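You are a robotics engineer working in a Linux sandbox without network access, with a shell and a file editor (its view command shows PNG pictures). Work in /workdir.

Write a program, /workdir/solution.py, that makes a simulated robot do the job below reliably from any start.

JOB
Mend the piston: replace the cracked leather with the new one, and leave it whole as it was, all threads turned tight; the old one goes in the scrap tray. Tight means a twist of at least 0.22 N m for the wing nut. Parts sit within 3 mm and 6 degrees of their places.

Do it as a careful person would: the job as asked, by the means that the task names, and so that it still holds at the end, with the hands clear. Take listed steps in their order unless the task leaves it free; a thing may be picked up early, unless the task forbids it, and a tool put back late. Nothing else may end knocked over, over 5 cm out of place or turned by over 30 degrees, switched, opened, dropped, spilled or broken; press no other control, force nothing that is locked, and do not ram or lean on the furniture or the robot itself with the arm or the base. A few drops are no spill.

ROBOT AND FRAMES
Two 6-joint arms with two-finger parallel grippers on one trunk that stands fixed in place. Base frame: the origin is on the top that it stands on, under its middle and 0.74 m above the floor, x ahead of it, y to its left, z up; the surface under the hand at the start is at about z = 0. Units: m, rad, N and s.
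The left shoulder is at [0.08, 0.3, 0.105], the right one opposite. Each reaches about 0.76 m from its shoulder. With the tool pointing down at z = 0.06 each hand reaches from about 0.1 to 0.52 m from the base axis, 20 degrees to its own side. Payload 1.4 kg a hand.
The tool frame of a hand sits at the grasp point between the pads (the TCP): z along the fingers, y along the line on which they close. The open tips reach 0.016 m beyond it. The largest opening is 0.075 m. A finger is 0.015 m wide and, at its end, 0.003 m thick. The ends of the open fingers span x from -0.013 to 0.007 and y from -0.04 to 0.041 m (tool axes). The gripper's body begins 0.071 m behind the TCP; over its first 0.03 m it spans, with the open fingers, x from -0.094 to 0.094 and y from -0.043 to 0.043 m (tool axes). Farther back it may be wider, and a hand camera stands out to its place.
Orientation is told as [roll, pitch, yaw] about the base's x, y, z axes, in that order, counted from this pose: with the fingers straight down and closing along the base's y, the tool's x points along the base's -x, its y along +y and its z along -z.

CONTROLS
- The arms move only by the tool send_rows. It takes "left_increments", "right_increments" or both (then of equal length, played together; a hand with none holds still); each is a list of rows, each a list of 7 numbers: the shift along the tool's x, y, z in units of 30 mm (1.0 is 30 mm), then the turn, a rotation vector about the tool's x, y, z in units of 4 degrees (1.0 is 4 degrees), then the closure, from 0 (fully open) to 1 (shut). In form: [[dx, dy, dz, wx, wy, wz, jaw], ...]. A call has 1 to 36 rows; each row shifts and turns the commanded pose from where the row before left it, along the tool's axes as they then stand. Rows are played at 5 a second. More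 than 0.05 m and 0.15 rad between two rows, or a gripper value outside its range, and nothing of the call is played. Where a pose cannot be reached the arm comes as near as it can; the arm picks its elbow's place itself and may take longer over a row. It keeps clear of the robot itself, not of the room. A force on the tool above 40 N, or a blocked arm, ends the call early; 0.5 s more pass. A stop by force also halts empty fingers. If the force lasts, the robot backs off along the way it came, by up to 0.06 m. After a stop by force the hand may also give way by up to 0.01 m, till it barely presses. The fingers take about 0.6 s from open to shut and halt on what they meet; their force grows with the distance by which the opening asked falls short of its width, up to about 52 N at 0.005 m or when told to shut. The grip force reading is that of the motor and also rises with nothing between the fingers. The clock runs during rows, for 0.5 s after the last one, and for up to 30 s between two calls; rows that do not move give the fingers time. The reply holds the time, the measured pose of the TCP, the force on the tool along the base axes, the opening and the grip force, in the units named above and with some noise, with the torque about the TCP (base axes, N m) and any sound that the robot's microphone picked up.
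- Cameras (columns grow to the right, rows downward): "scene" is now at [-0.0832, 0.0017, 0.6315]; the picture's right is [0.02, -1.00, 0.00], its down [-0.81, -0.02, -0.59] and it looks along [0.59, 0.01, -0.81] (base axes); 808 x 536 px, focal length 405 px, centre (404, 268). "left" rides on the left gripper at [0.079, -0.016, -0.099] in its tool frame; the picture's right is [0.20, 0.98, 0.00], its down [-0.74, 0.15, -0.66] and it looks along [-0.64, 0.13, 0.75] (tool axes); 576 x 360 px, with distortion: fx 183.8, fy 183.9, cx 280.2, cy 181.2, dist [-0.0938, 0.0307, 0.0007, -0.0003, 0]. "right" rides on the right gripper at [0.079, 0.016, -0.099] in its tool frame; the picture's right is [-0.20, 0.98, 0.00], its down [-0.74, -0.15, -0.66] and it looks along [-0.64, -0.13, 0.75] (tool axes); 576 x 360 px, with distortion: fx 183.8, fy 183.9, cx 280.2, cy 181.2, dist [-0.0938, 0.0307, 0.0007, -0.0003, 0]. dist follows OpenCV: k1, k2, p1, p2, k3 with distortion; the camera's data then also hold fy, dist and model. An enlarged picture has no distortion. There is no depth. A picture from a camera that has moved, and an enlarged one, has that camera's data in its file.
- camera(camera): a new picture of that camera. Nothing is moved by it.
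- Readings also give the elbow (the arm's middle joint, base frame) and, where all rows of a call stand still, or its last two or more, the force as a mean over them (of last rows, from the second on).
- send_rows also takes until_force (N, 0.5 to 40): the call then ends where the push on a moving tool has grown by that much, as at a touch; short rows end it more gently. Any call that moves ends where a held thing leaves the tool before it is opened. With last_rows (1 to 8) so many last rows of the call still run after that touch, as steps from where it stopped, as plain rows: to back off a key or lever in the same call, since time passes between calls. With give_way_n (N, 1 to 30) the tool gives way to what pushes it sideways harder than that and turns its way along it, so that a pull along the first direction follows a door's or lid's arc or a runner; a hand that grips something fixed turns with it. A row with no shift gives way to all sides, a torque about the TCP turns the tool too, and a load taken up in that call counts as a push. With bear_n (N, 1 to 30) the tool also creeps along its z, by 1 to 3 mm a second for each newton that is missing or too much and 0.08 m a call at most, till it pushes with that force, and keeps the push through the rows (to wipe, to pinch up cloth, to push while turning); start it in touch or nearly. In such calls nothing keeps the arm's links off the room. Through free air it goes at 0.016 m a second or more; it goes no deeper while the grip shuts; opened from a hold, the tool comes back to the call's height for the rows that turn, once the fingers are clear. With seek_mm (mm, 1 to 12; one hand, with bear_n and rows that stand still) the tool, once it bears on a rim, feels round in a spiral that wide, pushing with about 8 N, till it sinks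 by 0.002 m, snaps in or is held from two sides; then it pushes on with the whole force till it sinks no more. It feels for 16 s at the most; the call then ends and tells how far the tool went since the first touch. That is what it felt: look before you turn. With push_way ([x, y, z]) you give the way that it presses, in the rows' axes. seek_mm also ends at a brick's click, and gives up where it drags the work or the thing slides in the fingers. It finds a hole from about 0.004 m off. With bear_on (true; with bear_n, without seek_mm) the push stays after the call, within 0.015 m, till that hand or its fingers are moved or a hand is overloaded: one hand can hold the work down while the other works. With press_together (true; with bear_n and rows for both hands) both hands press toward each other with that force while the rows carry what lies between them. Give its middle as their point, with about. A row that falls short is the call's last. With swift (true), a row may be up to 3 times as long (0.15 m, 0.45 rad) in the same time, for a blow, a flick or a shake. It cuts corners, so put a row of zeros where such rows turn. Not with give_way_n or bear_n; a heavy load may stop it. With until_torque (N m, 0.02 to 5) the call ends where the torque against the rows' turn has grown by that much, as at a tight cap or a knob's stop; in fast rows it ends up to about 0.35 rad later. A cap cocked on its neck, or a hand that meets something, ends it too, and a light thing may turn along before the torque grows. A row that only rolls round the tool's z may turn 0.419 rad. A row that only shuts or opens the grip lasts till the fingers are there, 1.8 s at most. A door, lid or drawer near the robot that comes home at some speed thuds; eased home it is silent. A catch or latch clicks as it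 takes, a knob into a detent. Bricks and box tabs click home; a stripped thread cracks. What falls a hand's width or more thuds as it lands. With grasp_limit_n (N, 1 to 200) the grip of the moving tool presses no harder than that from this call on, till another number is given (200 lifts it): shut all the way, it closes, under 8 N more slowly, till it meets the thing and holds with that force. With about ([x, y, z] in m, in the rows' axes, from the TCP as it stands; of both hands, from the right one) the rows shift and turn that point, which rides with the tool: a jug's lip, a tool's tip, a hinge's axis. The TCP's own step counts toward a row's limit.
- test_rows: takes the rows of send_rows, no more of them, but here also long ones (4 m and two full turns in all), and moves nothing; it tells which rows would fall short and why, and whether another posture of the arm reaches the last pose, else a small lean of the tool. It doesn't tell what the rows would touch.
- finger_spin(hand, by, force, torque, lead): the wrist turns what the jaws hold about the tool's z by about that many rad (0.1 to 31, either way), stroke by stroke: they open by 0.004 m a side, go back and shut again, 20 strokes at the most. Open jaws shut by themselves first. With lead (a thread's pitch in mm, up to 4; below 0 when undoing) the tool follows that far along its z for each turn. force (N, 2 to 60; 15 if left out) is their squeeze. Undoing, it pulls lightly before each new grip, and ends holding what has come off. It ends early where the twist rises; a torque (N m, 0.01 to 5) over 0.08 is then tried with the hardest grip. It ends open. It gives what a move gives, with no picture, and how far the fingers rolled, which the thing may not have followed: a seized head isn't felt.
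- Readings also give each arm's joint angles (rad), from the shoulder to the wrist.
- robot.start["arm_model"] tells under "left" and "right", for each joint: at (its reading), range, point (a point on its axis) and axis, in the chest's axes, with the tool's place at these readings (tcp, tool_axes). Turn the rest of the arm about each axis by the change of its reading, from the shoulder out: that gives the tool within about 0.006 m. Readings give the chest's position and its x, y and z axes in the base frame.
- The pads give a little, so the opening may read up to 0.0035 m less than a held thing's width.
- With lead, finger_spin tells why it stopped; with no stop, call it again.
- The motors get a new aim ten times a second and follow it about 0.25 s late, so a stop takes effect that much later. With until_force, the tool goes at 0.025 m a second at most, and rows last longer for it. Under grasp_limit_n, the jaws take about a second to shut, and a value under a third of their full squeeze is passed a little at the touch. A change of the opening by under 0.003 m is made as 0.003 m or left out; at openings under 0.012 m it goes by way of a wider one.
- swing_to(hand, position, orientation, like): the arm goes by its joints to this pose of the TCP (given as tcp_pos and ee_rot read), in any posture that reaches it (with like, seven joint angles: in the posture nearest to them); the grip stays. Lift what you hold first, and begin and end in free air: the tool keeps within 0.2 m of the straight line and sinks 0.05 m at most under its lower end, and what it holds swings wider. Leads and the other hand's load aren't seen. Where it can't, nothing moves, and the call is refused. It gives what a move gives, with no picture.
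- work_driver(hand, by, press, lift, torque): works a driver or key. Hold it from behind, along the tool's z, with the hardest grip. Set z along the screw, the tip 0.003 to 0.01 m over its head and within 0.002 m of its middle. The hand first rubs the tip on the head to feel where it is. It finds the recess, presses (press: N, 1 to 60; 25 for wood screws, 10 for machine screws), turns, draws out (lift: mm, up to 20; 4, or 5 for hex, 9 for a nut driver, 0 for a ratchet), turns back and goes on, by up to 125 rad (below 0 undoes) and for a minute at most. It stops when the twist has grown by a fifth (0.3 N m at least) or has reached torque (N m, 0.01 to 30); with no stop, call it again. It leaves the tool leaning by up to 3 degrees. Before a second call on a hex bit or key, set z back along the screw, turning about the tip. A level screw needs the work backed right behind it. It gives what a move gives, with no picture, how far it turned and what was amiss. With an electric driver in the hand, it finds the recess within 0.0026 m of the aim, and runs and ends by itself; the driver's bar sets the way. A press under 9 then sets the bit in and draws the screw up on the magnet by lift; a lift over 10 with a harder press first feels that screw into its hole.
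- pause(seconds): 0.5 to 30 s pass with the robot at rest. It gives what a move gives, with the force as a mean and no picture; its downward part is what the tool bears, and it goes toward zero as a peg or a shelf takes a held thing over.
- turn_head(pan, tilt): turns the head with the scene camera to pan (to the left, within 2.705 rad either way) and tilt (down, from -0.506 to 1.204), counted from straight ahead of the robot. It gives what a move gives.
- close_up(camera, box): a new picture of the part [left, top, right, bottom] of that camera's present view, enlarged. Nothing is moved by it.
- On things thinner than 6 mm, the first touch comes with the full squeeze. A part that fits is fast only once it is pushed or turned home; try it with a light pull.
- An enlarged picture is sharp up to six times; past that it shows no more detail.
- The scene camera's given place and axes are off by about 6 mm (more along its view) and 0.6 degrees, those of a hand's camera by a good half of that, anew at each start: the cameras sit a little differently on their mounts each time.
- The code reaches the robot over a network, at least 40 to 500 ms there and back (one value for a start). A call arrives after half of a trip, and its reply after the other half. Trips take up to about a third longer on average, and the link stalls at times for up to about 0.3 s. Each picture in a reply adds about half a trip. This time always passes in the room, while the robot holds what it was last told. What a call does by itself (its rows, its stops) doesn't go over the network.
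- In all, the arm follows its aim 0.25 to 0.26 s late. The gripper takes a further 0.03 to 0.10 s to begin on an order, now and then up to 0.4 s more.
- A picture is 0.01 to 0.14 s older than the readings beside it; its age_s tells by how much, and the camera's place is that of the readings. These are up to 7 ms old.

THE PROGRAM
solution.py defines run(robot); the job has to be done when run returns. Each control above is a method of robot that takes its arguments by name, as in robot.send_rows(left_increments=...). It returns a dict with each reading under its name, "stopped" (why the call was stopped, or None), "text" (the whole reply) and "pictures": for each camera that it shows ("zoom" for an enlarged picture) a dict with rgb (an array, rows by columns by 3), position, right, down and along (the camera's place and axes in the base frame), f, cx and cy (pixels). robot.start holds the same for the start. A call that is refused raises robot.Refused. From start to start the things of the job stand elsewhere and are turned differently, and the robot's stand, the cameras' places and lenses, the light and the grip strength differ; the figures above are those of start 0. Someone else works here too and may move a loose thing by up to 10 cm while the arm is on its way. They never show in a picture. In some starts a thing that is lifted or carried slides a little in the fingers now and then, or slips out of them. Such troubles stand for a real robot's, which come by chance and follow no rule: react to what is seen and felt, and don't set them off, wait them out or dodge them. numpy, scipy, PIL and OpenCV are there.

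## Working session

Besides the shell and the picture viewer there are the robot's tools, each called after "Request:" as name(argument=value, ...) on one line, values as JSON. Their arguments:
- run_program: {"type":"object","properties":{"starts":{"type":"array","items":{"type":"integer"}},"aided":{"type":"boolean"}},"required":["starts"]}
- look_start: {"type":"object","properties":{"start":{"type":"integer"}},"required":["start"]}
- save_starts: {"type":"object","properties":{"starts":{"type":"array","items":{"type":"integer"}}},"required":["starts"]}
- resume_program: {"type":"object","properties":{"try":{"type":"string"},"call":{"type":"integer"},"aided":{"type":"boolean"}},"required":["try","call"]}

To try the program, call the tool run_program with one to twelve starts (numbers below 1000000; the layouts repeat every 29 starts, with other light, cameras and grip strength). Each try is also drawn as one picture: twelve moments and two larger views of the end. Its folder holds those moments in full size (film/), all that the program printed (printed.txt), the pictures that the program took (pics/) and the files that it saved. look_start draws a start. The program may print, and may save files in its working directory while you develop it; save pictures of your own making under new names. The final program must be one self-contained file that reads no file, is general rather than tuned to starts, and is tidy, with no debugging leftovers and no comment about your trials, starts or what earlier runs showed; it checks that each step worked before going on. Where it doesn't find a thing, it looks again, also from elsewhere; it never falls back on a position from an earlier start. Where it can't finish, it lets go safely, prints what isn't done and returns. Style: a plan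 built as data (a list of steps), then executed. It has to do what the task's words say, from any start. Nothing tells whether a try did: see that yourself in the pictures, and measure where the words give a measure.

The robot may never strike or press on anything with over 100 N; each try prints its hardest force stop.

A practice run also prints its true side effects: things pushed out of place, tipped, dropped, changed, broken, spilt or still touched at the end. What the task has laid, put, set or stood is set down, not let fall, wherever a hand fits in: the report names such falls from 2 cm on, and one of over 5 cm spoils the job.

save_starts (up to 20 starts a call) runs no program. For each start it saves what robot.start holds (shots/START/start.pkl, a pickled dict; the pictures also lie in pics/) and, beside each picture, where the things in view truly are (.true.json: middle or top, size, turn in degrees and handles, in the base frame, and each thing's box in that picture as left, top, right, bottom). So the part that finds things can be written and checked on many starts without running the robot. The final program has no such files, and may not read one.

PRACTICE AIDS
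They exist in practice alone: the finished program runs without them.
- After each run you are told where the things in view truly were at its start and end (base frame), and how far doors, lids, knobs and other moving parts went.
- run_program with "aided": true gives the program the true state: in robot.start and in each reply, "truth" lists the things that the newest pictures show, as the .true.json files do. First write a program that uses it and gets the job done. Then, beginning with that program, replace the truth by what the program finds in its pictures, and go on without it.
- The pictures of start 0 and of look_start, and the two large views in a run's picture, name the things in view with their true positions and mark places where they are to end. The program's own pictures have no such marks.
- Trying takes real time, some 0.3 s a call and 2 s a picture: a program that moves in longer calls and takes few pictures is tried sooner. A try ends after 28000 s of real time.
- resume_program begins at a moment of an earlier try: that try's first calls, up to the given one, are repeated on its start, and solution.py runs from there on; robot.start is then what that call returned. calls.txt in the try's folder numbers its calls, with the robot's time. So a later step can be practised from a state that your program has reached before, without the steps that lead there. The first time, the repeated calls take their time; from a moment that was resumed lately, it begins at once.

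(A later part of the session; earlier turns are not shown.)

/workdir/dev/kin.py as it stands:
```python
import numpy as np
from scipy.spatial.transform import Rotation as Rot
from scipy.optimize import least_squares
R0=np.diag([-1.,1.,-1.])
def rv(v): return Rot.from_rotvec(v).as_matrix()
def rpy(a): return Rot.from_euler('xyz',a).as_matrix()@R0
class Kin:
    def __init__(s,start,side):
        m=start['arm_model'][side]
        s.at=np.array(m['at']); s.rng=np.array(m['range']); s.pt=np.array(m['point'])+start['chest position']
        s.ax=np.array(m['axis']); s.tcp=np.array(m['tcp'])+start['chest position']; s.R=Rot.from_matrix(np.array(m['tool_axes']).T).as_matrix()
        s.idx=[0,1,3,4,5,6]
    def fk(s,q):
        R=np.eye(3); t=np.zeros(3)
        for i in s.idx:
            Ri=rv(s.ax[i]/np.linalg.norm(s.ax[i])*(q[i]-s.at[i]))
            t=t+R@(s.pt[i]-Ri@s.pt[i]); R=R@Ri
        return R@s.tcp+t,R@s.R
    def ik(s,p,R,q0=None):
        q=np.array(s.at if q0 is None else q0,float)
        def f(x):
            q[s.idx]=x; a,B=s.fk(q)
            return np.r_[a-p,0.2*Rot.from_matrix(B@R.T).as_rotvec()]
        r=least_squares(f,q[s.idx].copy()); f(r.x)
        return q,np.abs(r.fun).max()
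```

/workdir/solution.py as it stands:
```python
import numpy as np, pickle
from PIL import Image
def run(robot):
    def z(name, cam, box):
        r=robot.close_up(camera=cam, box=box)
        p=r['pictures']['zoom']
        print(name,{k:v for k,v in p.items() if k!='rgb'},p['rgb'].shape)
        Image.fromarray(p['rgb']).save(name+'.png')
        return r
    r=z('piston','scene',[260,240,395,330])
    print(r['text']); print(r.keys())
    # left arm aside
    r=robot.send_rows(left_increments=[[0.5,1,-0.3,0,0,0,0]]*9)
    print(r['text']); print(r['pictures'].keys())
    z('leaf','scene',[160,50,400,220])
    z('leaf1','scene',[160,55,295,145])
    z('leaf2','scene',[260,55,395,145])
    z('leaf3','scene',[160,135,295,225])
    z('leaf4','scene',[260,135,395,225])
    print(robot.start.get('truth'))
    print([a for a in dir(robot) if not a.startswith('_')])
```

```bash
cd /workdir/dev; cat > arm0.py <<'E'
import pickle
from PIL import Image
np.set_printoptions(precision=4,suppress=True,linewidth=170)
def logR(R): return Rot.from_matrix(R).as_rotvec()
class Arm:
    def __init__(s,robot,side):
        s.robot=robot; s.side=side; s.kin=Kin(robot.start,side); s.read(robot.start)
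        s.cp,s.cR=s.p.copy(),s.R.copy(); s.jaw=0.
    def read(s,r):
        s.r=r; n=s.side+'_'
        s.p=np.array(r[n+'tcp_pos']); s.R=rpy(r[n+'ee_rot']); s.q=np.array(r[n+'joint angles'])
        s.F=np.array(r[n+'contact_force']); s.T=np.array(r[n+'wrist_torque']); s.gap=r[n+'finger_gap']; s.gf=r[n+'gripper_force']
    def rows(s,p,R,step=.02,turn=.1,n=None):
        w=logR(s.cR.T@R); d=p-s.cp
        n=n or max(1,int(np.ceil(max(np.linalg.norm(d)/step,np.linalg.norm(w)/turn))))
        out=[]
        for i in range(n):
            Ri=s.cR@rv(w*i/n)
            out.append([*(Ri.T@d/n/.03),*(np.degrees(w/n)/4),s.jaw])
        return [[float(v) for v in r] for r in out]
    def send(s,rows,**kw):
        r=s.robot.send_rows(**{s.side+'_increments':rows},**kw); s.read(r); return r
    def to(s,p,R=None,step=.02,turn=.1,still=0,**kw):
        R=s.cR if R is None else R; p=np.array(p,float)
        r=s.send(s.rows(p,R,step,turn)+[[0]*6+[s.jaw]]*still,**kw); s.cp,s.cR=p,R
        return r
    def show(s,t=''):
        print(t,'t',s.r['t'],'p',s.p,'p-c mm',((s.p-s.cp)*1e3).round(1),'rot deg',np.degrees(logR(s.R@s.cR.T)).round(2),'F',s.F,'T',s.T,'gap',s.gap,s.gf,s.r['stopped'] or '')
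def tilted(az,tilt,roll=0): return rv([0,0,az])@rv([0,-np.radians(tilt),0])@R0@rv([0,0,roll])
E
cat > e1.py <<'E'
def run(robot):
    a=Arm(robot,'left'); a.show('start')
    a.to([.33,.33,.15],tilted(0,20)); a.show('far'); print(a.r['text'])
    for i in range(2): a.to(a.cp); a.show('still')
    for ax in range(3):
        for sg in (1,-1):
            for i in range(6):
                d=np.zeros(3); d[ax]=sg*.001
                a.to(a.cp+d); a.show('ax%d %d'%(ax,sg))
    for d in ([.03,0,0],[-.03,0,0],[0,.03,0],[0,-.03,0],[0,0,.03],[0,0,-.03]):
        a.to(a.cp+d); a.show(str(d))
        a.read(robot.pause(seconds=1)); a.show('pause')
E
cat kin.py arm0.py e1.py > ../solution.py
```

```text
(no output)
```

Request:
run_program(starts=[0])

```text
start 0: the program ran to its end; ended at 58 s after 51 calls; force stops 0; side effects: none; picture: runs/004_start0/film.png
truly, at the start (base frame, m): new leather middle [0.374, 0.094, 0.008], turned -98.0 degrees; brass valve seat middle [0.29, 0.15, 0.084], turned -90.0 degrees; red valve disc middle [0.29, 0.15, 0.104], turned -90.0 degrees; iron valve weight middle [0.29, 0.15, 0.119], turned -90.0 degrees; steel collar middle [0.29, 0.15, 0.136], turned -90.0 degrees; wing nut middle [0.29, 0.15, 0.154], turned -90.0 degrees; cracked leather middle [0.29, 0.15, 0.073], turned -90.0 degrees; scrap top [0.37, -0.1, 0.004], turned -90.0 degrees; piston leaflet middle [0.614, 0.278, 0.133], turned -91.0 degrees; scrap tray middle [0.37, -0.1, 0.012], turned -90.0 degrees; seedling pot middle [0.65, -0.44, 0.043], turned 0.0 degrees
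truly, at the end (base frame, m): new leather middle [0.374, 0.094, 0.008], turned -98.0 degrees; brass valve seat middle [0.29, 0.15, 0.084], turned -90.0 degrees; red valve disc middle [0.29, 0.15, 0.104], turned -90.0 degrees; iron valve weight middle [0.29, 0.15, 0.119], turned -90.0 degrees; steel collar middle [0.29, 0.15, 0.136], turned -90.0 degrees; wing nut middle [0.29, 0.15, 0.154], turned -90.0 degrees; cracked leather middle [0.29, 0.15, 0.073], turned -90.0 degrees; scrap top [0.37, -0.1, 0.004], turned -90.0 degrees; scrap tray middle [0.37, -0.1, 0.012], turned -90.0 degrees; piston leaflet middle [0.614, 0.278, 0.133], turned -91.0 degrees; seedling pot middle [0.65, -0.44, 0.043], turned 0.0 degrees
.3307 0.1506] p-c mm [-0.7  0.7 -3.4] rot deg [-0.11  0.58 -0.04] F [ 1.2  0.3 -0.3] T [ 0.01 -0.01  0.  ] gap 0.0749 0.0 
ax2 -1 t 36.5 p [0.3293 0.3307 0.1506] p-c mm [-0.7  0.7 -2.4] rot deg [-0.11  0.58 -0.04] F [ 0.9  0.1 -0.3] T [0.01 0.   0.01] gap 0.0749 0.0 
ax2 -1 t 37.5 p [0.3293 0.3307 0.1506] p-c mm [-0.7  0.7 -1.4] rot deg [-0.11  0.58 -0.04] F [ 1.5  0.2 -0.7] T [-0.02  0.   -0.03] gap 0.0749 0.1 
ax2 -1 t 38.5 p [0.3293 0.3307 0.1506] p-c mm [-0.7  0.7 -0.4] rot deg [-0.11  0.58 -0.04] F [1.2 0.3 0.2] T [ 0.    0.05 -0.04] gap 0.0749 0.1 
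ax2 -1 t 39.5 p [0.3294 0.3306 0.1504] p-c mm [-0.6  0.6  0.4] rot deg [-0.11  0.58 -0.04] F [1.3 0.4 2.5] T [ 0.    0.07 -0.03] gap 0.0749 0.1 
[0.03, 0, 0] t 40.7 p [0.3526 0.3307 0.1485] p-c mm [-7.4  0.7 -1.5] rot deg [-0.27  0.81 -0.1 ] F [-2.4 -0.4 -1.6] T [-0.02  0.01 -0.03] gap 0.0749 0.0 
pause t 42.5 p [0.3528 0.3307 0.1486] p-c mm [-7.2  0.7 -1.4] rot deg [-0.27  0.81 -0.1 ] F [-1.5  0.2 -1.2] T [-0.02  0.03 -0.02] gap 0.0749 0.0 
[-0.03, 0, 0] t 43.7 p [0.3337 0.3298 0.1518] p-c mm [ 3.7 -0.2  1.8] rot deg [-0.11 -0.51  0.07] F [1.3 0.6 1. ] T [-0.02 -0.03  0.01] gap 0.0749 0.0 
pause t 45.5 p [0.3335 0.3296 0.152 ] p-c mm [ 3.5 -0.4  2. ] rot deg [-0.11 -0.51  0.07] F [1.7 0.6 0.7] T [-0.03  0.01  0.03] gap 0.0749 0.0 
[0, 0.03, 0] t 46.7 p [0.3297 0.3588 0.1514] p-c mm [-0.3 -1.2  1.4] rot deg [ 0.38 -0.63  0.25] F [-1.2 -0.7  0. ] T [ 0.   -0.02  0.06] gap 0.0749 0.1 
pause t 48.5 p [0.3296 0.3589 0.1514] p-c mm [-0.4 -1.1  1.4] rot deg [ 0.38 -0.63  0.25] F [-0.2  0.   0.5] T [ 0.01 -0.05  0.02] gap 0.0749 0.0 
[0, -0.03, 0] t 49.7 p [0.3326 0.3299 0.1503] p-c mm [ 2.6 -0.1  0.3] rot deg [-0.38 -0.17 -0.14] F [1.6 1.  1.3] T [-0.01  0.03 -0.05] gap 0.0749 0.0 
pause t 51.5 p [0.3325 0.3297 0.1502] p-c mm [ 2.5 -0.3  0.2] rot deg [-0.38 -0.11 -0.25] F [1.2 1.  1.1] T [-0.04  0.01 -0.04] gap 0.0749 0.0 
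[0, 0, 0.03] t 52.6 p [0.329  0.3294 0.1786] p-c mm [-1.  -0.6 -1.4] rot deg [-0.38 -0.28 -0.14] F [-1.9  0.4 -2.2] T [-0.01 -0.03  0.01] gap 0.0749 0.0 
pause t 54.5 p [0.3291 0.3294 0.1787] p-c mm [-0.9 -0.6 -1.3] rot deg [-0.38 -0.28 -0.14] F [-2.1 -0.3 -1.1] T [-0.01 -0.03  0.04] gap 0.0749 0.0 
[0, 0, -0.03] t 55.7 p [0.3298 0.3295 0.1511] p-c mm [-0.2 -0.5  1.1] rot deg [-0.49  0.52 -0.17] F [ 1.5 -0.2  1.6] T [-0.02  0.06 -0.04] gap 0.0749 0.1 
pause t 57.5 p [0.3298 0.3295 0.1511] p-c mm [-0.2 -0.5  1.1] rot deg [-0.49  0.52 -0.17] F [1.7 0.9 0.9] T [-0.04  0.    0.01] gap 0.0749 0.1
```

```bash
cd /workdir; cat $(ls -d runs/* | tail -1)/printed.txt | cut -c1-170
```

```text
start t 0.0 p [0.3938 0.2959 0.1218] p-c mm [0. 0. 0.] rot deg [0. 0. 0.] F [ 0.  -0.2  0.8] T [-0.01  0.    0.  ] gap 0.0749 0.0 
far t 1.5 p [0.3327 0.3293 0.1514] p-c mm [ 2.7 -0.7  1.4] rot deg [0.38 0.52 0.08] F [ 3.3 -0.5  2.3] T [0.04 0.07 0.  ] gap 0.0749 0.1 
t: 1.5
left_tcp_pos: [0.3327, 0.3293, 0.1514]
left_ee_rot: [0.007, -0.34, -0.001]
left_contact_force: [3.3, -0.5, 2.3]
left_wrist_torque: [0.04, 0.07, 0.0]
left_finger_gap: 0.0749
left_gripper_force: 0.1
left_joint angles: [-0.108, -0.134, 0.0, 1.841, 1.094, 1.541, -0.105]
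left_elbow: [0.045, 0.2982, 0.367]
right_tcp_pos: [0.3969, -0.2955, 0.1244]
right_ee_rot: [0.007, 0.016, -0.005]
right_contact_force: [0.1, 0.1, 0.0]
right_wrist_torque: [-0.01, 0.0, 0.04]
right_finger_gap: 0.0749
right_gripper_force: 0.2
right_joint angles: [0.009, 0.445, 0.0, 1.285, 1.429, 1.564, 0.014]
right_elbow: [0.1931, -0.2989, 0.3432]
left joints allow a turn about the tool's z of: [2.094, -2.269]
chest position: [0.0, 0.0002, 0.1051]
chest axes: [[1.0, 0.0001, 0.0], [-0.0001, 1.0, 0.0], [0.0, 0.0, 1.0]]
head pan, tilt: [0.023, 0.937]
still t 2.5 p [0.3311 0.3293 0.15  ] p-c mm [ 1.1 -0.7  0. ] rot deg [0.22 0.69 0.19] F [ 2.2 -0.1  0.8] T [0.03 0.01 0.04] gap 0.0749 0.1 
still t 3.5 p [0.3311 0.3293 0.15  ] p-c mm [ 1.1 -0.7  0. ] rot deg [0.22 0.69 0.19] F [ 1.6 -0.1  1. ] T [0.03 0.01 0.02] gap 0.0749 0.0 
ax0 1 t 4.5 p [0.3309 0.3303 0.1499] p-c mm [-0.1  0.3 -0.1] rot deg [0.11 0.69 0.21] F [ 0.1 -0.6 -0.3] T [-0.02  0.05  0.04] gap 0.0749 0.0 
ax0 1 t 5.5 p [0.3309 0.3303 0.1499] p-c mm [-1.1  0.3 -0.1] rot deg [0.11 0.69 0.21] F [ 1.  -0.3  0.1] T [-0.01  0.04  0.02] gap 0.0749 0.2 
ax0 1 t 6.5 p [0.3316 0.3304 0.1499] p-c mm [-1.4  0.4 -0.1] rot deg [0.11 0.52 0.27] F [ 0.6 -0.1  0.4] T [-0.01  0.04  0.04] gap 0.0749 0.1 
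ax0 1 t 7.5 p [0.3316 0.3304 0.1499] p-c mm [-2.4  0.4 -0.1] rot deg [0.11 0.52 0.27] F [-0.7 -0.6  0.8] T [0.03 0.   0.03] gap 0.0749 0.0 
ax0 1 t 8.5 p [0.3317 0.3304 0.1499] p-c mm [-3.3  0.4 -0.1] rot deg [0.11 0.52 0.27] F [-0.4 -0.2  0.2] T [0.01 0.04 0.02] gap 0.0749 0.1 
ax0 1 t 9.5 p [0.3319 0.33   0.1499] p-c mm [-4.1  0.  -0.1] rot deg [0.11 0.52 0.15] F [-1.3 -0.1 -0.1] T [0.02 0.03 0.03] gap 0.0749 0.0 
ax0 -1 t 10.5 p [0.3319 0.3303 0.1499] p-c mm [-3.1  0.3 -0.1] rot deg [0.11 0.52 0.27] F [ 0.  -0.5  0.1] T [0.01 0.04 0.03] gap 0.0749 0.0 
ax0 -1 t 11.5 p [0.3319 0.33   0.1499] p-c mm [-2.1  0.  -0.1] rot deg [0.11 0.52 0.15] F [-0.2 -0.9 -1. ] T [0.02 0.04 0.02] gap 0.0749 0.1 
ax0 -1 t 12.5 p [0.3318 0.3304 0.1499] p-c mm [-1.2  0.4 -0.1] rot deg [0.11 0.52 0.27] F [ 1.1 -0.6 -0.4] T [-0.02  0.05  0.  ] gap 0.0749 0.0 
ax0 -1 t 13.5 p [0.3317 0.3305 0.1498] p-c mm [-0.3  0.5 -0.2] rot deg [0.11 0.52 0.27] F [ 0.7 -0.6  1.1] T [0.   0.03 0.03] gap 0.0749 0.0 
ax0 -1 t 14.5 p [0.3313 0.3303 0.1498] p-c mm [ 0.3  0.3 -0.2] rot deg [0.11 0.52 0.27] F [1.6 0.3 0.7] T [-0.02  0.02  0.01] gap 0.0749 0.1 
ax0 -1 t 15.5 p [0.3305 0.3303 0.15  ] p-c mm [0.5 0.3 0. ] rot deg [0.11 0.41 0.27] F [ 2.4 -0.2  1.6] T [0.03 0.03 0.03] gap 0.0749 0.2 
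ax1 1 t 16.5 p [0.3305 0.3304 0.15  ] p-c mm [ 0.5 -0.6  0. ] rot deg [0.11 0.41 0.27] F [0.2 0.8 1.7] T [-0.02  0.02  0.  ] gap 0.0749 0.1 
ax1 1 t 17.5 p [0.3305 0.3312 0.1499] p-c mm [ 0.5 -0.8 -0.1] rot deg [0.11 0.41 0.27] F [ 0.9 -0.8 -0.1] T [-0.02  0.02  0.05] gap 0.0749 0.0 
ax1 1 t 18.5 p [0.3303 0.3328 0.1499] p-c mm [ 0.3 -0.2 -0.1] rot deg [0.11 0.41 0.27] F [1.8 0.5 0.9] T [0.01 0.05 0.04] gap 0.0749 0.1 
ax1 1 t 19.5 p [0.3305 0.3337 0.15  ] p-c mm [ 0.5 -0.3  0. ] rot deg [0.11 0.41 0.27] F [ 1.7 -0.4  0. ] T [0.03 0.02 0.05] gap 0.0749 0.1 
ax1 1 t 20.5 p [0.3301 0.3345 0.1498] p-c mm [ 0.1 -0.5 -0.2] rot deg [0.11 0.41 0.27] F [ 0.5 -0.5  0.1] T [0.   0.04 0.01] gap 0.0749 0.1 
ax1 1 t 21.5 p [0.3301 0.3356 0.1498] p-c mm [ 0.1 -0.4 -0.2] rot deg [0.11 0.41 0.27] F [ 0.9 -0.6  0.5] T [0.01 0.03 0.07] gap 0.0749 0.1 
ax1 -1 t 22.5 p [0.3301 0.3353 0.1498] p-c mm [ 0.1  0.3 -0.2] rot deg [0.21 0.41 0.31] F [1.7 0.2 0.8] T [0.01 0.   0.03] gap 0.0749 0.0 
ax1 -1 t 23.5 p [0.3301 0.3352 0.1498] p-c mm [ 0.1  1.2 -0.2] rot deg [0.11 0.41 0.27] F [ 1.3 -0.8  1. ] T [-0.01  0.    0.01] gap 0.0749 0.2 
ax1 -1 t 24.5 p [0.3302 0.3345 0.1496] p-c mm [ 0.2  1.5 -0.4] rot deg [0.11 0.4  0.04] F [ 2.3 -0.1  0.4] T [ 0.   -0.01  0.01] gap 0.0749 0.0 
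ax1 -1 t 25.5 p [0.3302 0.3341 0.1496] p-c mm [ 0.2  2.1 -0.4] rot deg [0.11 0.4  0.04] F [1.1 0.8 0.1] T [ 0.    0.04 -0.01] gap 0.0749 0.1 
ax1 -1 t 26.5 p [0.3301 0.3333 0.1497] p-c mm [ 0.1  2.3 -0.3] rot deg [0.11 0.4  0.04] F [1.4 0.7 0.9] T [-0.01  0.01 -0.05] gap 0.0749 0.0 
ax1 -1 t 27.5 p [0.3302 0.3315 0.1495] p-c mm [ 0.2  1.5 -0.5] rot deg [0.  0.4 0. ] F [0.5 1.1 0.1] T [0.01 0.02 0.  ] gap 0.0749 0.1 
ax2 1 t 28.5 p [0.3302 0.3311 0.1495] p-c mm [ 0.2  1.1 -1.5] rot deg [ 0.    0.4  -0.11] F [ 1.5 -0.1  0.8] T [0.   0.02 0.01] gap 0.0749 0.0 
ax2 1 t 29.5 p [0.3302 0.3312 0.1496] p-c mm [ 0.2  1.2 -2.4] rot deg [0.  0.4 0. ] F [0.3 0.5 0.7] T [ 0.01 -0.01 -0.05] gap 0.0749 0.2 
ax2 1 t 30.5 p [0.3302 0.3312 0.1497] p-c mm [ 0.2  1.2 -3.3] rot deg [0.  0.4 0. ] F [-0.2  1.3  0.2] T [-0.01 -0.01 -0.02] gap 0.0749 0.1 
ax2 1 t 31.5 p [0.33   0.3306 0.1497] p-c mm [ 0.   0.6 -4.3] rot deg [-0.11  0.52 -0.04] F [-0.7  0.  -1.8] T [ 0.01 -0.04 -0.05] gap 0.0749 0.0 
ax2 1 t 32.5 p [0.3297 0.3306 0.1502] p-c mm [-0.3  0.6 -4.8] rot deg [-0.11  0.58 -0.04] F [-1.1  0.1 -1.8] T [ 0.07 -0.01  0.03] gap 0.0749 0.1 
ax2 1 t 33.5 p [0.3292 0.3307 0.1505] p-c mm [-0.8  0.7 -5.5] rot deg [-0.11  0.58 -0.04] F [-0.6  0.5 -1. ] T [ 0.02 -0.01 -0.03] gap 0.0749 0.0 
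ax2 -1 t 34.5 p [0.3292 0.3307 0.1506] p-c mm [-0.8  0.7 -4.4] rot deg [-0.11  0.58 -0.04] F [ 0.2  0.  -0.6] T [-0.02 -0.02 -0.02] gap 0.0749 0.0 
ax2 -1 t 35.5 p [0.3293 0.3307 0.1506] p-c mm [-0.7  0.7 -3.4] rot deg [-0.11  0.58 -0.04] F [ 1.2  0.3 -0.3] T [ 0.01 -0.01  0.  ] gap 0.0749 0.0 
ax2 -1 t 36.5 p [0.3293 0.3307 0.1506] p-c mm [-0.7  0.7 -2.4] rot deg [-0.11  0.58 -0.04] F [ 0.9  0.1 -0.3] T [0.01 0.   0.01] gap 0.0749 0.0 
ax2 -1 t 37.5 p [0.3293 0.3307 0.1506] p-c mm [-0.7  0.7 -1.4] rot deg [-0.11  0.58 -0.04] F [ 1.5  0.2 -0.7] T [-0.02  0.   -0.03] gap 0.0749 0.1 
ax2 -1 t 38.5 p [0.3293 0.3307 0.1506] p-c mm [-0.7  0.7 -0.4] rot deg [-0.11  0.58 -0.04] F [1.2 0.3 0.2] T [ 0.    0.05 -0.04] gap 0.0749 0.1 
ax2 -1 t 39.5 p [0.3294 0.3306 0.1504] p-c mm [-0.6  0.6  0.4] rot deg [-0.11  0.58 -0.04] F [1.3 0.4 2.5] T [ 0.    0.07 -0.03] gap 0.0749 0.1 
[0.03, 0, 0] t 40.7 p [0.3526 0.3307 0.1485] p-c mm [-7.4  0.7 -1.5] rot deg [-0.27  0.81 -0.1 ] F [-2.4 -0.4 -1.6] T [-0.02  0.01 -0.03] gap 0.0749 0.0 
pause t 42.5 p [0.3528 0.3307 0.1486] p-c mm [-7.2  0.7 -1.4] rot deg [-0.27  0.81 -0.1 ] F [-1.5  0.2 -1.2] T [-0.02  0.03 -0.02] gap 0.0749 0.0 
[-0.03, 0, 0] t 43.7 p [0.3337 0.3298 0.1518] p-c mm [ 3.7 -0.2  1.8] rot deg [-0.11 -0.51  0.07] F [1.3 0.6 1. ] T [-0.02 -0.03  0.01] gap 0.0749 0.0 
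pause t 45.5 p [0.3335 0.3296 0.152 ] p-c mm [ 3.5 -0.4  2. ] rot deg [-0.11 -0.51  0.07] F [1.7 0.6 0.7] T [-0.03  0.01  0.03] gap 0.0749 0.0 
[0, 0.03, 0] t 46.7 p [0.3297 0.3588 0.1514] p-c mm [-0.3 -1.2  1.4] rot deg [ 0.38 -0.63  0.25] F [-1.2 -0.7  0. ] T [ 0.   -0.02  0.06] gap 0.0749 0.1 
pause t 48.5 p [0.3296 0.3589 0.1514] p-c mm [-0.4 -1.1  1.4] rot deg [ 0.38 -0.63  0.25] F [-0.2  0.   0.5] T [ 0.01 -0.05  0.02] gap 0.0749 0.0 
[0, -0.03, 0] t 49.7 p [0.3326 0.3299 0.1503] p-c mm [ 2.6 -0.1  0.3] rot deg [-0.38 -0.17 -0.14] F [1.6 1.  1.3] T [-0.01  0.03 -0.05] gap 0.0749 0.0 
pause t 51.5 p [0.3325 0.3297 0.1502] p-c mm [ 2.5 -0.3  0.2] rot deg [-0.38 -0.11 -0.25] F [1.2 1.  1.1] T [-0.04  0.01 -0.04] gap 0.0749 0.0 
[0, 0, 0.03] t 52.6 p [0.329  0.3294 0.1786] p-c mm [-1.  -0.6 -1.4] rot deg [-0.38 -0.28 -0.14] F [-1.9  0.4 -2.2] T [-0.01 -0.03  0.01] gap 0.0749 0.0 
pause t 54.5 p [0.3291 0.3294 0.1787] p-c mm [-0.9 -0.6 -1.3] rot deg [-0.38 -0.28 -0.14] F [-2.1 -0.3 -1.1] T [-0.01 -0.03  0.04] gap 0.0749 0.0 
[0, 0, -0.03] t 55.7 p [0.3298 0.3295 0.1511] p-c mm [-0.2 -0.5  1.1] rot deg [-0.49  0.52 -0.17] F [ 1.5 -0.2  1.6] T [-0.02  0.06 -0.04] gap 0.0749 0.1 
pause t 57.5 p [0.3298 0.3295 0.1511] p-c mm [-0.2 -0.5  1.1] rot deg [-0.49  0.52 -0.17] F [1.7 0.9 0.9] T [-0.04  0.    0.01] gap 0.0749 0.1 
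```

```bash
cd /workdir/dev; cat >> arm0.py <<'E'
import builtins
_log=open('log.txt','w')
def print(*a): builtins.print(*a,file=_log,flush=True)
CAMT={'left':(np.array([.079,-.016,-.099]),np.array([[.2,.98,0],[-.74,.15,-.66],[-.64,.13,.75]])),
      'right':(np.array([.079,.016,-.099]),np.array([[-.2,.98,0],[-.74,-.15,-.66],[-.64,-.13,.75]]))}
SHOTS={}
def keep(name,pic,extra=None):
    Image.fromarray(pic['rgb']).save(name+'.png'); d={k:v for k,v in pic.items() if k!='rgb'}; d['extra']=extra
    SHOTS[name]=d; pickle.dump(SHOTS,open('shots.pkl','wb'))
def zoom_at(robot,cam,P,mag,name,arm=None):
    if arm is None:
        c=robot.start['pictures']['scene']; pos=np.array(c['position']); A=np.array([c['right'],c['down'],c['along']]); W,H=808,536
    else:
        c=robot.start['pictures'][cam]; pos=arm.p+arm.R@CAMT[cam][0]; A=CAMT[cam][1]@arm.R.T; W,H=576,360
    v=A@(np.array(P)-pos); u=np.array([c['cx']+c['f']*v[0]/v[2],c['cy']+c['f']*v[1]/v[2]])
    h=np.array([W,H])/2/mag; u=np.clip(u,h,np.array([W,H])-h)
    r=robot.close_up(camera=cam,box=[int(round(x)) for x in (*(u-h),*(u+h))])
    keep(name,r['pictures']['zoom'],dict(truth=r.get('truth'),p=arm and arm.p,R=arm and arm.R,q=arm and arm.q)); return r
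def azim(a,xy): b=a.kin.pt[0]; return np.arctan2(xy[1]-b[1],xy[0]-b[0])
E
cat > e2.py <<'E'
def run(robot):
    a=Arm(robot,'left'); b=Arm(robot,'right'); P=np.array([.29,.15,0])
    az=azim(a,P); u=np.array([np.cos(az),np.sin(az),0]); Z=np.array([0,0,1.])
    a.to([.33,.3,.21],tilted(0,20))
    a.to(P+Z*.21,tilted(az,20)); a.show('above')
    r=robot.camera(camera='left'); keep('l0',r['pictures']['left'])
    r=robot.camera(camera='scene'); keep('s0',r['pictures']['scene'])
    zoom_at(robot,'left',P+Z*.14,2,'l1',a)
    zoom_at(robot,'scene',P+Z*.14,4,'s1')
    a.to(P+Z*.20-u*.0,tilted(az,45)); a.show('45')
    r=robot.camera(camera='left'); keep('l2',r['pictures']['left'])
    zoom_at(robot,'left',P+Z*.15,4,'l3',a)
    zoom_at(robot,'left',P+Z*.11,4,'l4',a)
    zoom_at(robot,'left',P+Z*.07,3,'l5',a)
    az=azim(b,P); u=np.array([np.cos(az),np.sin(az),0])
    b.to([.3,-.1,.2],tilted(.7,40))
    b.to(P+Z*.15-u*.08,tilted(az,50)); b.show('r')
    r=robot.camera(camera='right'); keep('r0',r['pictures']['right'])
    zoom_at(robot,'right',P+Z*.15,6,'r1',b)
    zoom_at(robot,'right',P+Z*.10,5,'r2',b)
    zoom_at(robot,'right',P+Z*.05,3,'r3',b)
E
cat kin.py arm0.py e2.py > ../solution.py
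cat > mont.py <<'E'
import sys,glob,os
from PIL import Image,ImageDraw
# usage: mont.py cols width dir names...
cols=int(sys.argv[1]); w=int(sys.argv[2]); d=sys.argv[3]
if d=='last': d=sorted(glob.glob('/workdir/runs/*'))[-1]
elif d.isdigit(): d=glob.glob('/workdir/runs/%03d_*'%int(d))[0]
fs=[]
for n in sys.argv[4:]: fs+=sorted(glob.glob(os.path.join(d,n if '.' in n else n+'.png')) or glob.glob(os.path.join(d,n+'.jpg')))
h=w*2//3
W=Image.new('RGB',(cols*w,h*((len(fs)+cols-1)//cols)))
for i,f in enumerate(fs):
    m=Image.open(f).convert('RGB'); s=min(w/m.width,h/m.height); m=m.resize((int(m.width*s),int(m.height*s)),Image.LANCZOS)
    ImageDraw.Draw(m).text((2,2),os.path.basename(f)[:-4],fill=(255,255,0)); W.paste(m,(i%cols*w,i//cols*h))
W.save('/tmp/m.png')
E
```

```text
(no output)
```

Request:
run_program(starts=[0], aided=true)

```text
start 0: the program ran to its end; ended at 19 s after 17 calls; force stops 0; side effects: none; picture: runs/005_start0/film.png
truly, at the start (base frame, m): new leather middle [0.374, 0.094, 0.008], turned -98.0 degrees; brass valve seat middle [0.29, 0.15, 0.084], turned -90.0 degrees; red valve disc middle [0.29, 0.15, 0.104], turned -90.0 degrees; iron valve weight middle [0.29, 0.15, 0.119], turned -90.0 degrees; steel collar middle [0.29, 0.15, 0.136], turned -90.0 degrees; wing nut middle [0.29, 0.15, 0.154], turned -90.0 degrees; cracked leather middle [0.29, 0.15, 0.073], turned -90.0 degrees; scrap top [0.37, -0.1, 0.004], turned -90.0 degrees; piston leaflet middle [0.614, 0.278, 0.133], turned -91.0 degrees; scrap tray middle [0.37, -0.1, 0.012], turned -90.0 degrees; seedling pot middle [0.65, -0.44, 0.043], turned 0.0 degrees
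truly, at the end (base frame, m): new leather middle [0.374, 0.094, 0.008], turned -98.0 degrees; brass valve seat middle [0.29, 0.15, 0.084], turned -90.0 degrees; red valve disc middle [0.29, 0.15, 0.104], turned -90.0 degrees; iron valve weight middle [0.29, 0.15, 0.119], turned -90.0 degrees; steel collar middle [0.29, 0.15, 0.136], turned -90.0 degrees; wing nut middle [0.29, 0.15, 0.154], turned -90.0 degrees; cracked leather middle [0.29, 0.15, 0.073], turned -90.0 degrees; scrap top [0.37, -0.1, 0.004], turned -90.0 degrees; scrap tray middle [0.37, -0.1, 0.012], turned -90.0 degrees; piston leaflet middle [0.614, 0.278, 0.133], turned -91.0 degrees
```

```bash
cd /workdir; cat $(ls -d runs/* | tail -1)/log.txt; python3 dev/mont.py 3 576 last l0 s0 l1 s1 l2 l3 l4 l5 r0 r1 r2 r3
```

```text
above t 4.3 p [0.287  0.1534 0.2087] p-c mm [-3.   3.4 -1.3] rot deg [ 0.09  0.63 -0.07] F [-1.2  1.1 -1.9] T [ 0.02  0.02 -0.03] gap 0.0749 0.1 
45 t 8.9 p [0.2892 0.1496 0.2005] p-c mm [-0.8 -0.4  0.5] rot deg [-0.41  0.64 -0.31] F [ 2.  -0.3  1.8] T [ 0.02  0.04 -0.02] gap 0.0749 0.0 
r t 17.1 p [0.2535 0.0708 0.1463] p-c mm [-0.1 -8.  -3.7] rot deg [-1.15  0.6  -1.04] F [-0.5 -2.7  0.1] T [ 0.07 -0.01  0.02] gap 0.0749 0.0 
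```

View /tmp/m.png

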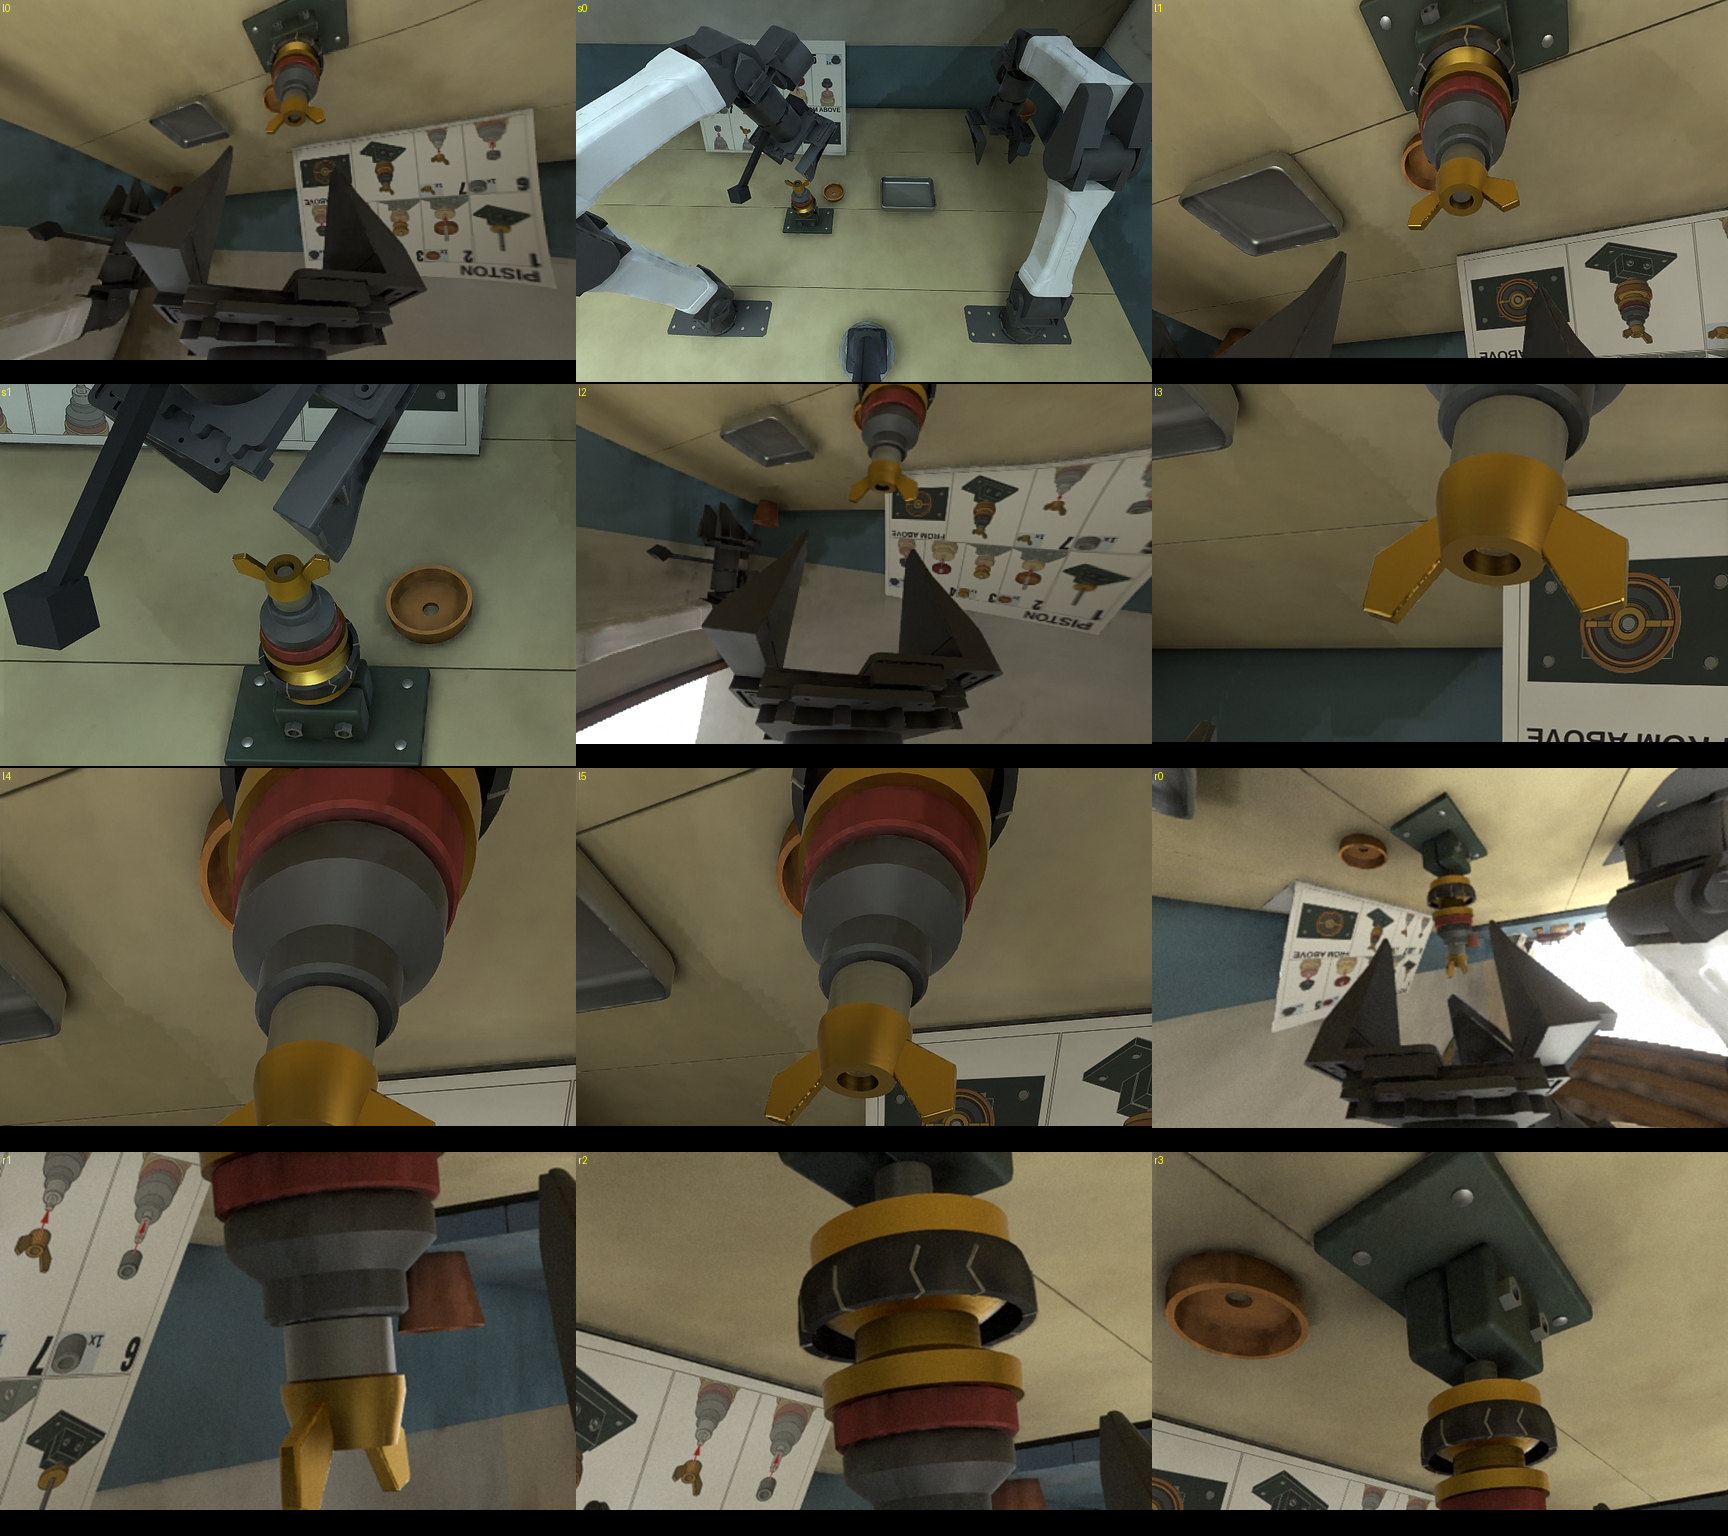

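```bash
cd /workdir/dev; cat > vis0.py <<'E'
import numpy as np, cv2, pickle, glob, os
from scipy.spatial.transform import Rotation as Rot
from scipy.optimize import least_squares
def rv(v): return Rot.from_rotvec(v).as_matrix()
def unit(v): return v/np.linalg.norm(v,axis=-1,keepdims=True)
class View:
    def __init__(s,pic):
        s.rgb=np.asarray(pic['rgb']); s.pos=np.array(pic['position'],float)
        s.A=Rot.from_matrix(np.array([pic['right'],pic['down'],pic['along']],float)).as_matrix()
        s.f=pic['f']; s.c=np.array([pic['cx'],pic['cy']])-.5; s.dist=pic.get('dist'); s.h,s.w=s.rgb.shape[:2]
        s.img=cv2.GaussianBlur(np.sqrt(s.rgb.astype(np.float32)+4),(0,0),.8)
    def project(s,P):
        v=(P-s.pos)@s.A.T; x=v[...,:2]/np.maximum(v[...,2:],1e-3)
        if s.dist is not None:
            r2=np.minimum((x**2).sum(-1,keepdims=True),6); x=x*(1+s.dist[0]*r2+s.dist[1]*r2**2)
        return s.c+s.f*x
    def sample(s,uv):
        uv=uv.astype(np.float32)
        return cv2.remap(s.img,uv[...,0],uv[...,1],cv2.INTER_LINEAR,borderMode=cv2.BORDER_REPLICATE)
def load(d,name):
    if str(d).isdigit(): d=glob.glob('/workdir/runs/%03d_*'%int(d))[0]
    m=pickle.load(open(d+'/shots.pkl','rb'))[name]
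    f=glob.glob(d+'/'+name+'.*g')[0]
    m['rgb']=cv2.imread(f)[...,::-1].copy(); v=View(m); v.extra=m.get('extra'); return v
def raster(profiles):
    m=np.zeros((2000,400),np.uint8)
    for p in profiles: cv2.fillPoly(m,[np.round((np.array(p)+[0,10])*10).astype(np.int32)],1)
    m=np.hstack([m[:,::-1],m]); return cv2.erode(m,np.ones((5,5),np.uint8))[:,400:]
def hidden(P,C,m):
    t=np.r_[np.arange(.5,12,.5),np.arange(12,90,1.)]
    Q=P[:,None]+unit(C-P)[:,None]*t[:,None]
    r=np.clip((np.hypot(Q[...,0],Q[...,1])*10).astype(int),0,399); z=np.clip(((Q[...,2]+10)*10).astype(int),0,1999)
    return m[z,r].any(1)
def samples(profiles,C,step=1.5):
    """edge samples as (profile, vertex, share toward next vertex, angle, is_circle); mm"""
    S=[]; D=np.hypot(C[0],C[1]); a0=np.arctan2(C[1],C[0])
    for k,p in enumerate(profiles):
        p=np.array(p,float); n=len(p)
        for i in range(n):
            (r0,z0),(r1,z1)=p[i],p[(i+1)%n]
            if r0>0:
                m=max(24,int(2*np.pi*r0/step)); S+=[(k,i,0,a0+2*np.pi*j/m,1) for j in range(m)]
            if abs(z1-z0)>1.2 and r0>0:
                c=(r0+(r1-r0)/(z1-z0)*(C[2]-z0))/D
                if abs(c)<1:
                    m=max(1,int(np.hypot(z1-z0,r1-r0)/step*1.5))
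                    S+=[(k,i,(j+.5)/m,a0+sg*np.arccos(c),0) for j in range(m) for sg in (1,-1)]
    return np.array(S)
def points(profiles,S):
    off=np.cumsum([0]+[len(p) for p in profiles]); V=np.vstack(profiles).astype(float); N=np.vstack([np.roll(p,-1,0) for p in profiles])
    i=(off[S[:,0].astype(int)]+S[:,1]).astype(int); d=N[i]-V[i]; rz=V[i]+d*S[:,2:3]; c,s=np.cos(S[:,3]),np.sin(S[:,3])
    P=np.c_[rz[:,0]*c,rz[:,0]*s,rz[:,1]]
    T=np.where(S[:,4:5]>0,np.c_[-s,c,0*c],unit(np.c_[d[:,0]*c,d[:,0]*s,d[:,1]]+1e-9))
    return P,T
def visible(profiles,view,p,R,m=None,step=1.5):
    C=R.T@(view.pos-p)*1e3; S=samples(profiles,C,step); P,T=points(profiles,S)
    ok=~hidden(P,C,raster(profiles) if m is None else m); uv=view.project(p+P@R.T/1e3)
    ok&=(uv>4).all(1)&(uv<[view.w-5,view.h-5]).all(1)
    return S[ok]
def image_edges(view,P,T,p,R):
    uv=view.project(p+P@R.T/1e3); t=unit(view.project(p+(P+T*.1)@R.T/1e3)-uv); return uv,np.c_[-t[:,1],t[:,0]]
def match(view,uv,n,L):
    s=np.arange(-np.ceil(2*L)-1,np.ceil(2*L)+1.1,.5); t=np.c_[n[:,1],-n[:,0]]
    I=sum(view.sample(uv[:,None]+n[:,None]*s[:,None]+t[:,None]*k) for k in (-2,0,2))/3
    g=np.linalg.norm(I[:,2:]-I[:,:-2],axis=2); s=s[1:-1]
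    pk=(g[:,1:-1]>=g[:,2:])&(g[:,1:-1]>g[:,:-2]); sc=np.where(pk,g[:,1:-1]/(g[:,1:-1]+.4)*np.exp(-.5*(s[1:-1]/L)**2),0)
    j=sc.argmax(1)+1; i=np.arange(len(j)); a,b,c=g[i,j-1],g[i,j],g[i,j+1]
    d=s[j]+.5*np.clip(.5*(a-c)/np.minimum(a-2*b+c,-1e-6),-.5,.5)
    return d,np.where(sc.max(1)>0,np.clip((b-.1)/.3,0,1),0)
def oriented(view,sigma):
    I=cv2.GaussianBlur(view.img,(0,0),.7); gx=cv2.Sobel(I,cv2.CV_32F,1,0)/8; gy=cv2.Sobel(I,cv2.CV_32F,0,1)/8
    xx,yy,xy=(gx*gx).sum(2),(gy*gy).sum(2),(gx*gy).sum(2); e=xx+yy+.2**2
    return cv2.GaussianBlur(np.dstack([(xx-yy)/e,2*xy/e]),(0,0),sigma)
def search(view,profiles,p,R,reach=.025,depths=(-.012,-.006,0,.006,.012)):
    O=oriented(view,2.); best=(-9,p); S=visible(profiles,view,p,R); P,T=points(profiles,S); mid=p+R@P.mean(0)/1e3
    ray=unit(mid-view.pos); z=(mid-view.pos)@view.A[2]; W=int(reach*view.f/z)
    O=cv2.copyMakeBorder(O,W,W,W,W,cv2.BORDER_CONSTANT,value=0)
    for d in depths:
        uv,n=image_edges(view,P,T,p+ray*d,R); K=np.zeros((view.h,view.w,2),np.float32); ij=np.round(uv).astype(int)
        ok=(ij>=0).all(1)&(ij<[view.w,view.h]).all(1)
        np.add.at(K,(ij[ok,1],ij[ok,0]),np.c_[n[:,0]**2-n[:,1]**2,2*n[:,0]*n[:,1]][ok])
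        sc=cv2.matchTemplate(O,K,cv2.TM_CCORR)/len(P); y,x=np.unravel_index(sc.argmax(),sc.shape)
        if sc.max()>best[0]: best=(sc.max(),p+ray*d+(view.A[0]*(x-W)+view.A[1]*(y-W))*(z+d)/view.f)
    return best
def refine(view,profiles,p,R,Ls=(8,6,4,3,2,1.5,1.5)):
    m=raster(profiles)
    for L in Ls:
        S=visible(profiles,view,p,R,m); P,T=points(profiles,S); uv,n=image_edges(view,P,T,p,R); d,w=match(view,uv,n,L)
        X=p+P@R.T/1e3; mid=X.mean(0)
        J=np.array([((view.project(X+e*1e-5)-uv)*n).sum(1)/1e-5 for e in np.eye(3)]).T
        J=np.c_[J,np.cross(X-mid,J)@R[:,:2]]; x=np.zeros(5)
        for _ in range(5):
            ww=w/(1+((d-J@x)/(L/2))**2); x=np.linalg.solve(J.T@(J*ww[:,None])+np.diag([1e4]*3+[100]*2),J.T@(ww*d))
        Q=rv(R[:,:2]@x[3:]); p=mid+Q@(p-mid)+x[:3]; R=Q@R
    return p,R,(w*(abs(d)<1)).mean()
def draw(view,profiles,p,R,k=2):
    im=cv2.resize((255*(view.rgb/255.)**.7).astype(np.uint8),None,fx=k,fy=k,interpolation=cv2.INTER_CUBIC)
    P,T=points(profiles,visible(profiles,view,p,R))
    for u in view.project(p+P@R.T/1e3): cv2.circle(im,tuple(np.round((u+.5)*k-.5).astype(int)),1,(0,255,0),-1)
    return im
def save(ims,cols,f='/tmp/m.png'):
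    h=max(i.shape[0] for i in ims); w=max(i.shape[1] for i in ims); W=np.zeros((h*((len(ims)+cols-1)//cols),w*cols,3),np.uint8)
    for k,i in enumerate(ims): W[k//cols*h:k//cols*h+i.shape[0],k%cols*w:k%cols*w+i.shape[1]]=i
    cv2.imwrite(f,W[...,::-1])
E
cat > g1.py <<'E'
from vis0 import *
np.set_printoptions(precision=2,suppress=True,linewidth=150)
PR=[[(0,58),(24,58),(24,66),(0,66)],
 [(5.5,66),(26.5,66),(28.5,81),(25.5,81),(24,69),(5.5,69)],
 [(5.5,69),(23,69),(23,75),(15,75),(15,91),(24,91),(24,99),(5.5,99)],
 [(5.5,99),(22,99),(22,107),(21,108),(5.5,108)],
 [(5.5,108),(20.5,108),(20.5,115),(13.5,121),(13.5,129),(12.5,130),(5.5,130)],
 [(5.5,130),(10.5,130),(10.5,142),(5.5,142)],
 [(5,142),(12,142),(9.5,157),(5,157)]]
ims=[]
for n in ['l1','l3','l4','l5','r1','r2','r3','s1']:
    v=load(5,n); p=np.array([.29,.15,0]); R=np.eye(3)
    sc,p=search(v,PR,p,R,depths=np.arange(-.024,.025,.004)); p,R,q=refine(v,PR,p,R)
    print(n,sc,q,(p+R[:,2]*.15-[.29,.15,.15])*1e3,np.degrees(R[:2,2]))
    if n in('l3','l4','r1','r2'): ims.append(draw(v,PR,p,R,1.5))
save(ims,2)
E
time python3 g1.py
```

```text
l1 0.52117777 0.72147906 [-4.97 10.58  0.27] [ 2.31 -0.42]
l3 0.30857053 0.30632338 [  4.62   6.64 -12.22] [-0.37 -0.25]
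l4 0.35916686 0.5218591 [-3.19 10.24 -5.53] [ 1.31 -0.57]
l5 0.3894074 0.53062695 [-2.94 10.14 -5.63] [ 1.55 -0.7 ]
r1 0.32100508 0.48382482 [-2.91 13.48 19.61] [ 1.62 -3.41]
r2 0.27893746 0.45770916 [-7.98  5.58 20.16] [ 3.   -2.07]
r3 0.30210903 0.52839595 [-7.69  5.45 19.23] [ 2.61 -3.4 ]
s1 0.52434057 0.6764171 [-7.41 -1.08 -0.22] [-0.04  0.47]
real	0m4.372s
user	0m4.231s
sys	0m0.168s
```

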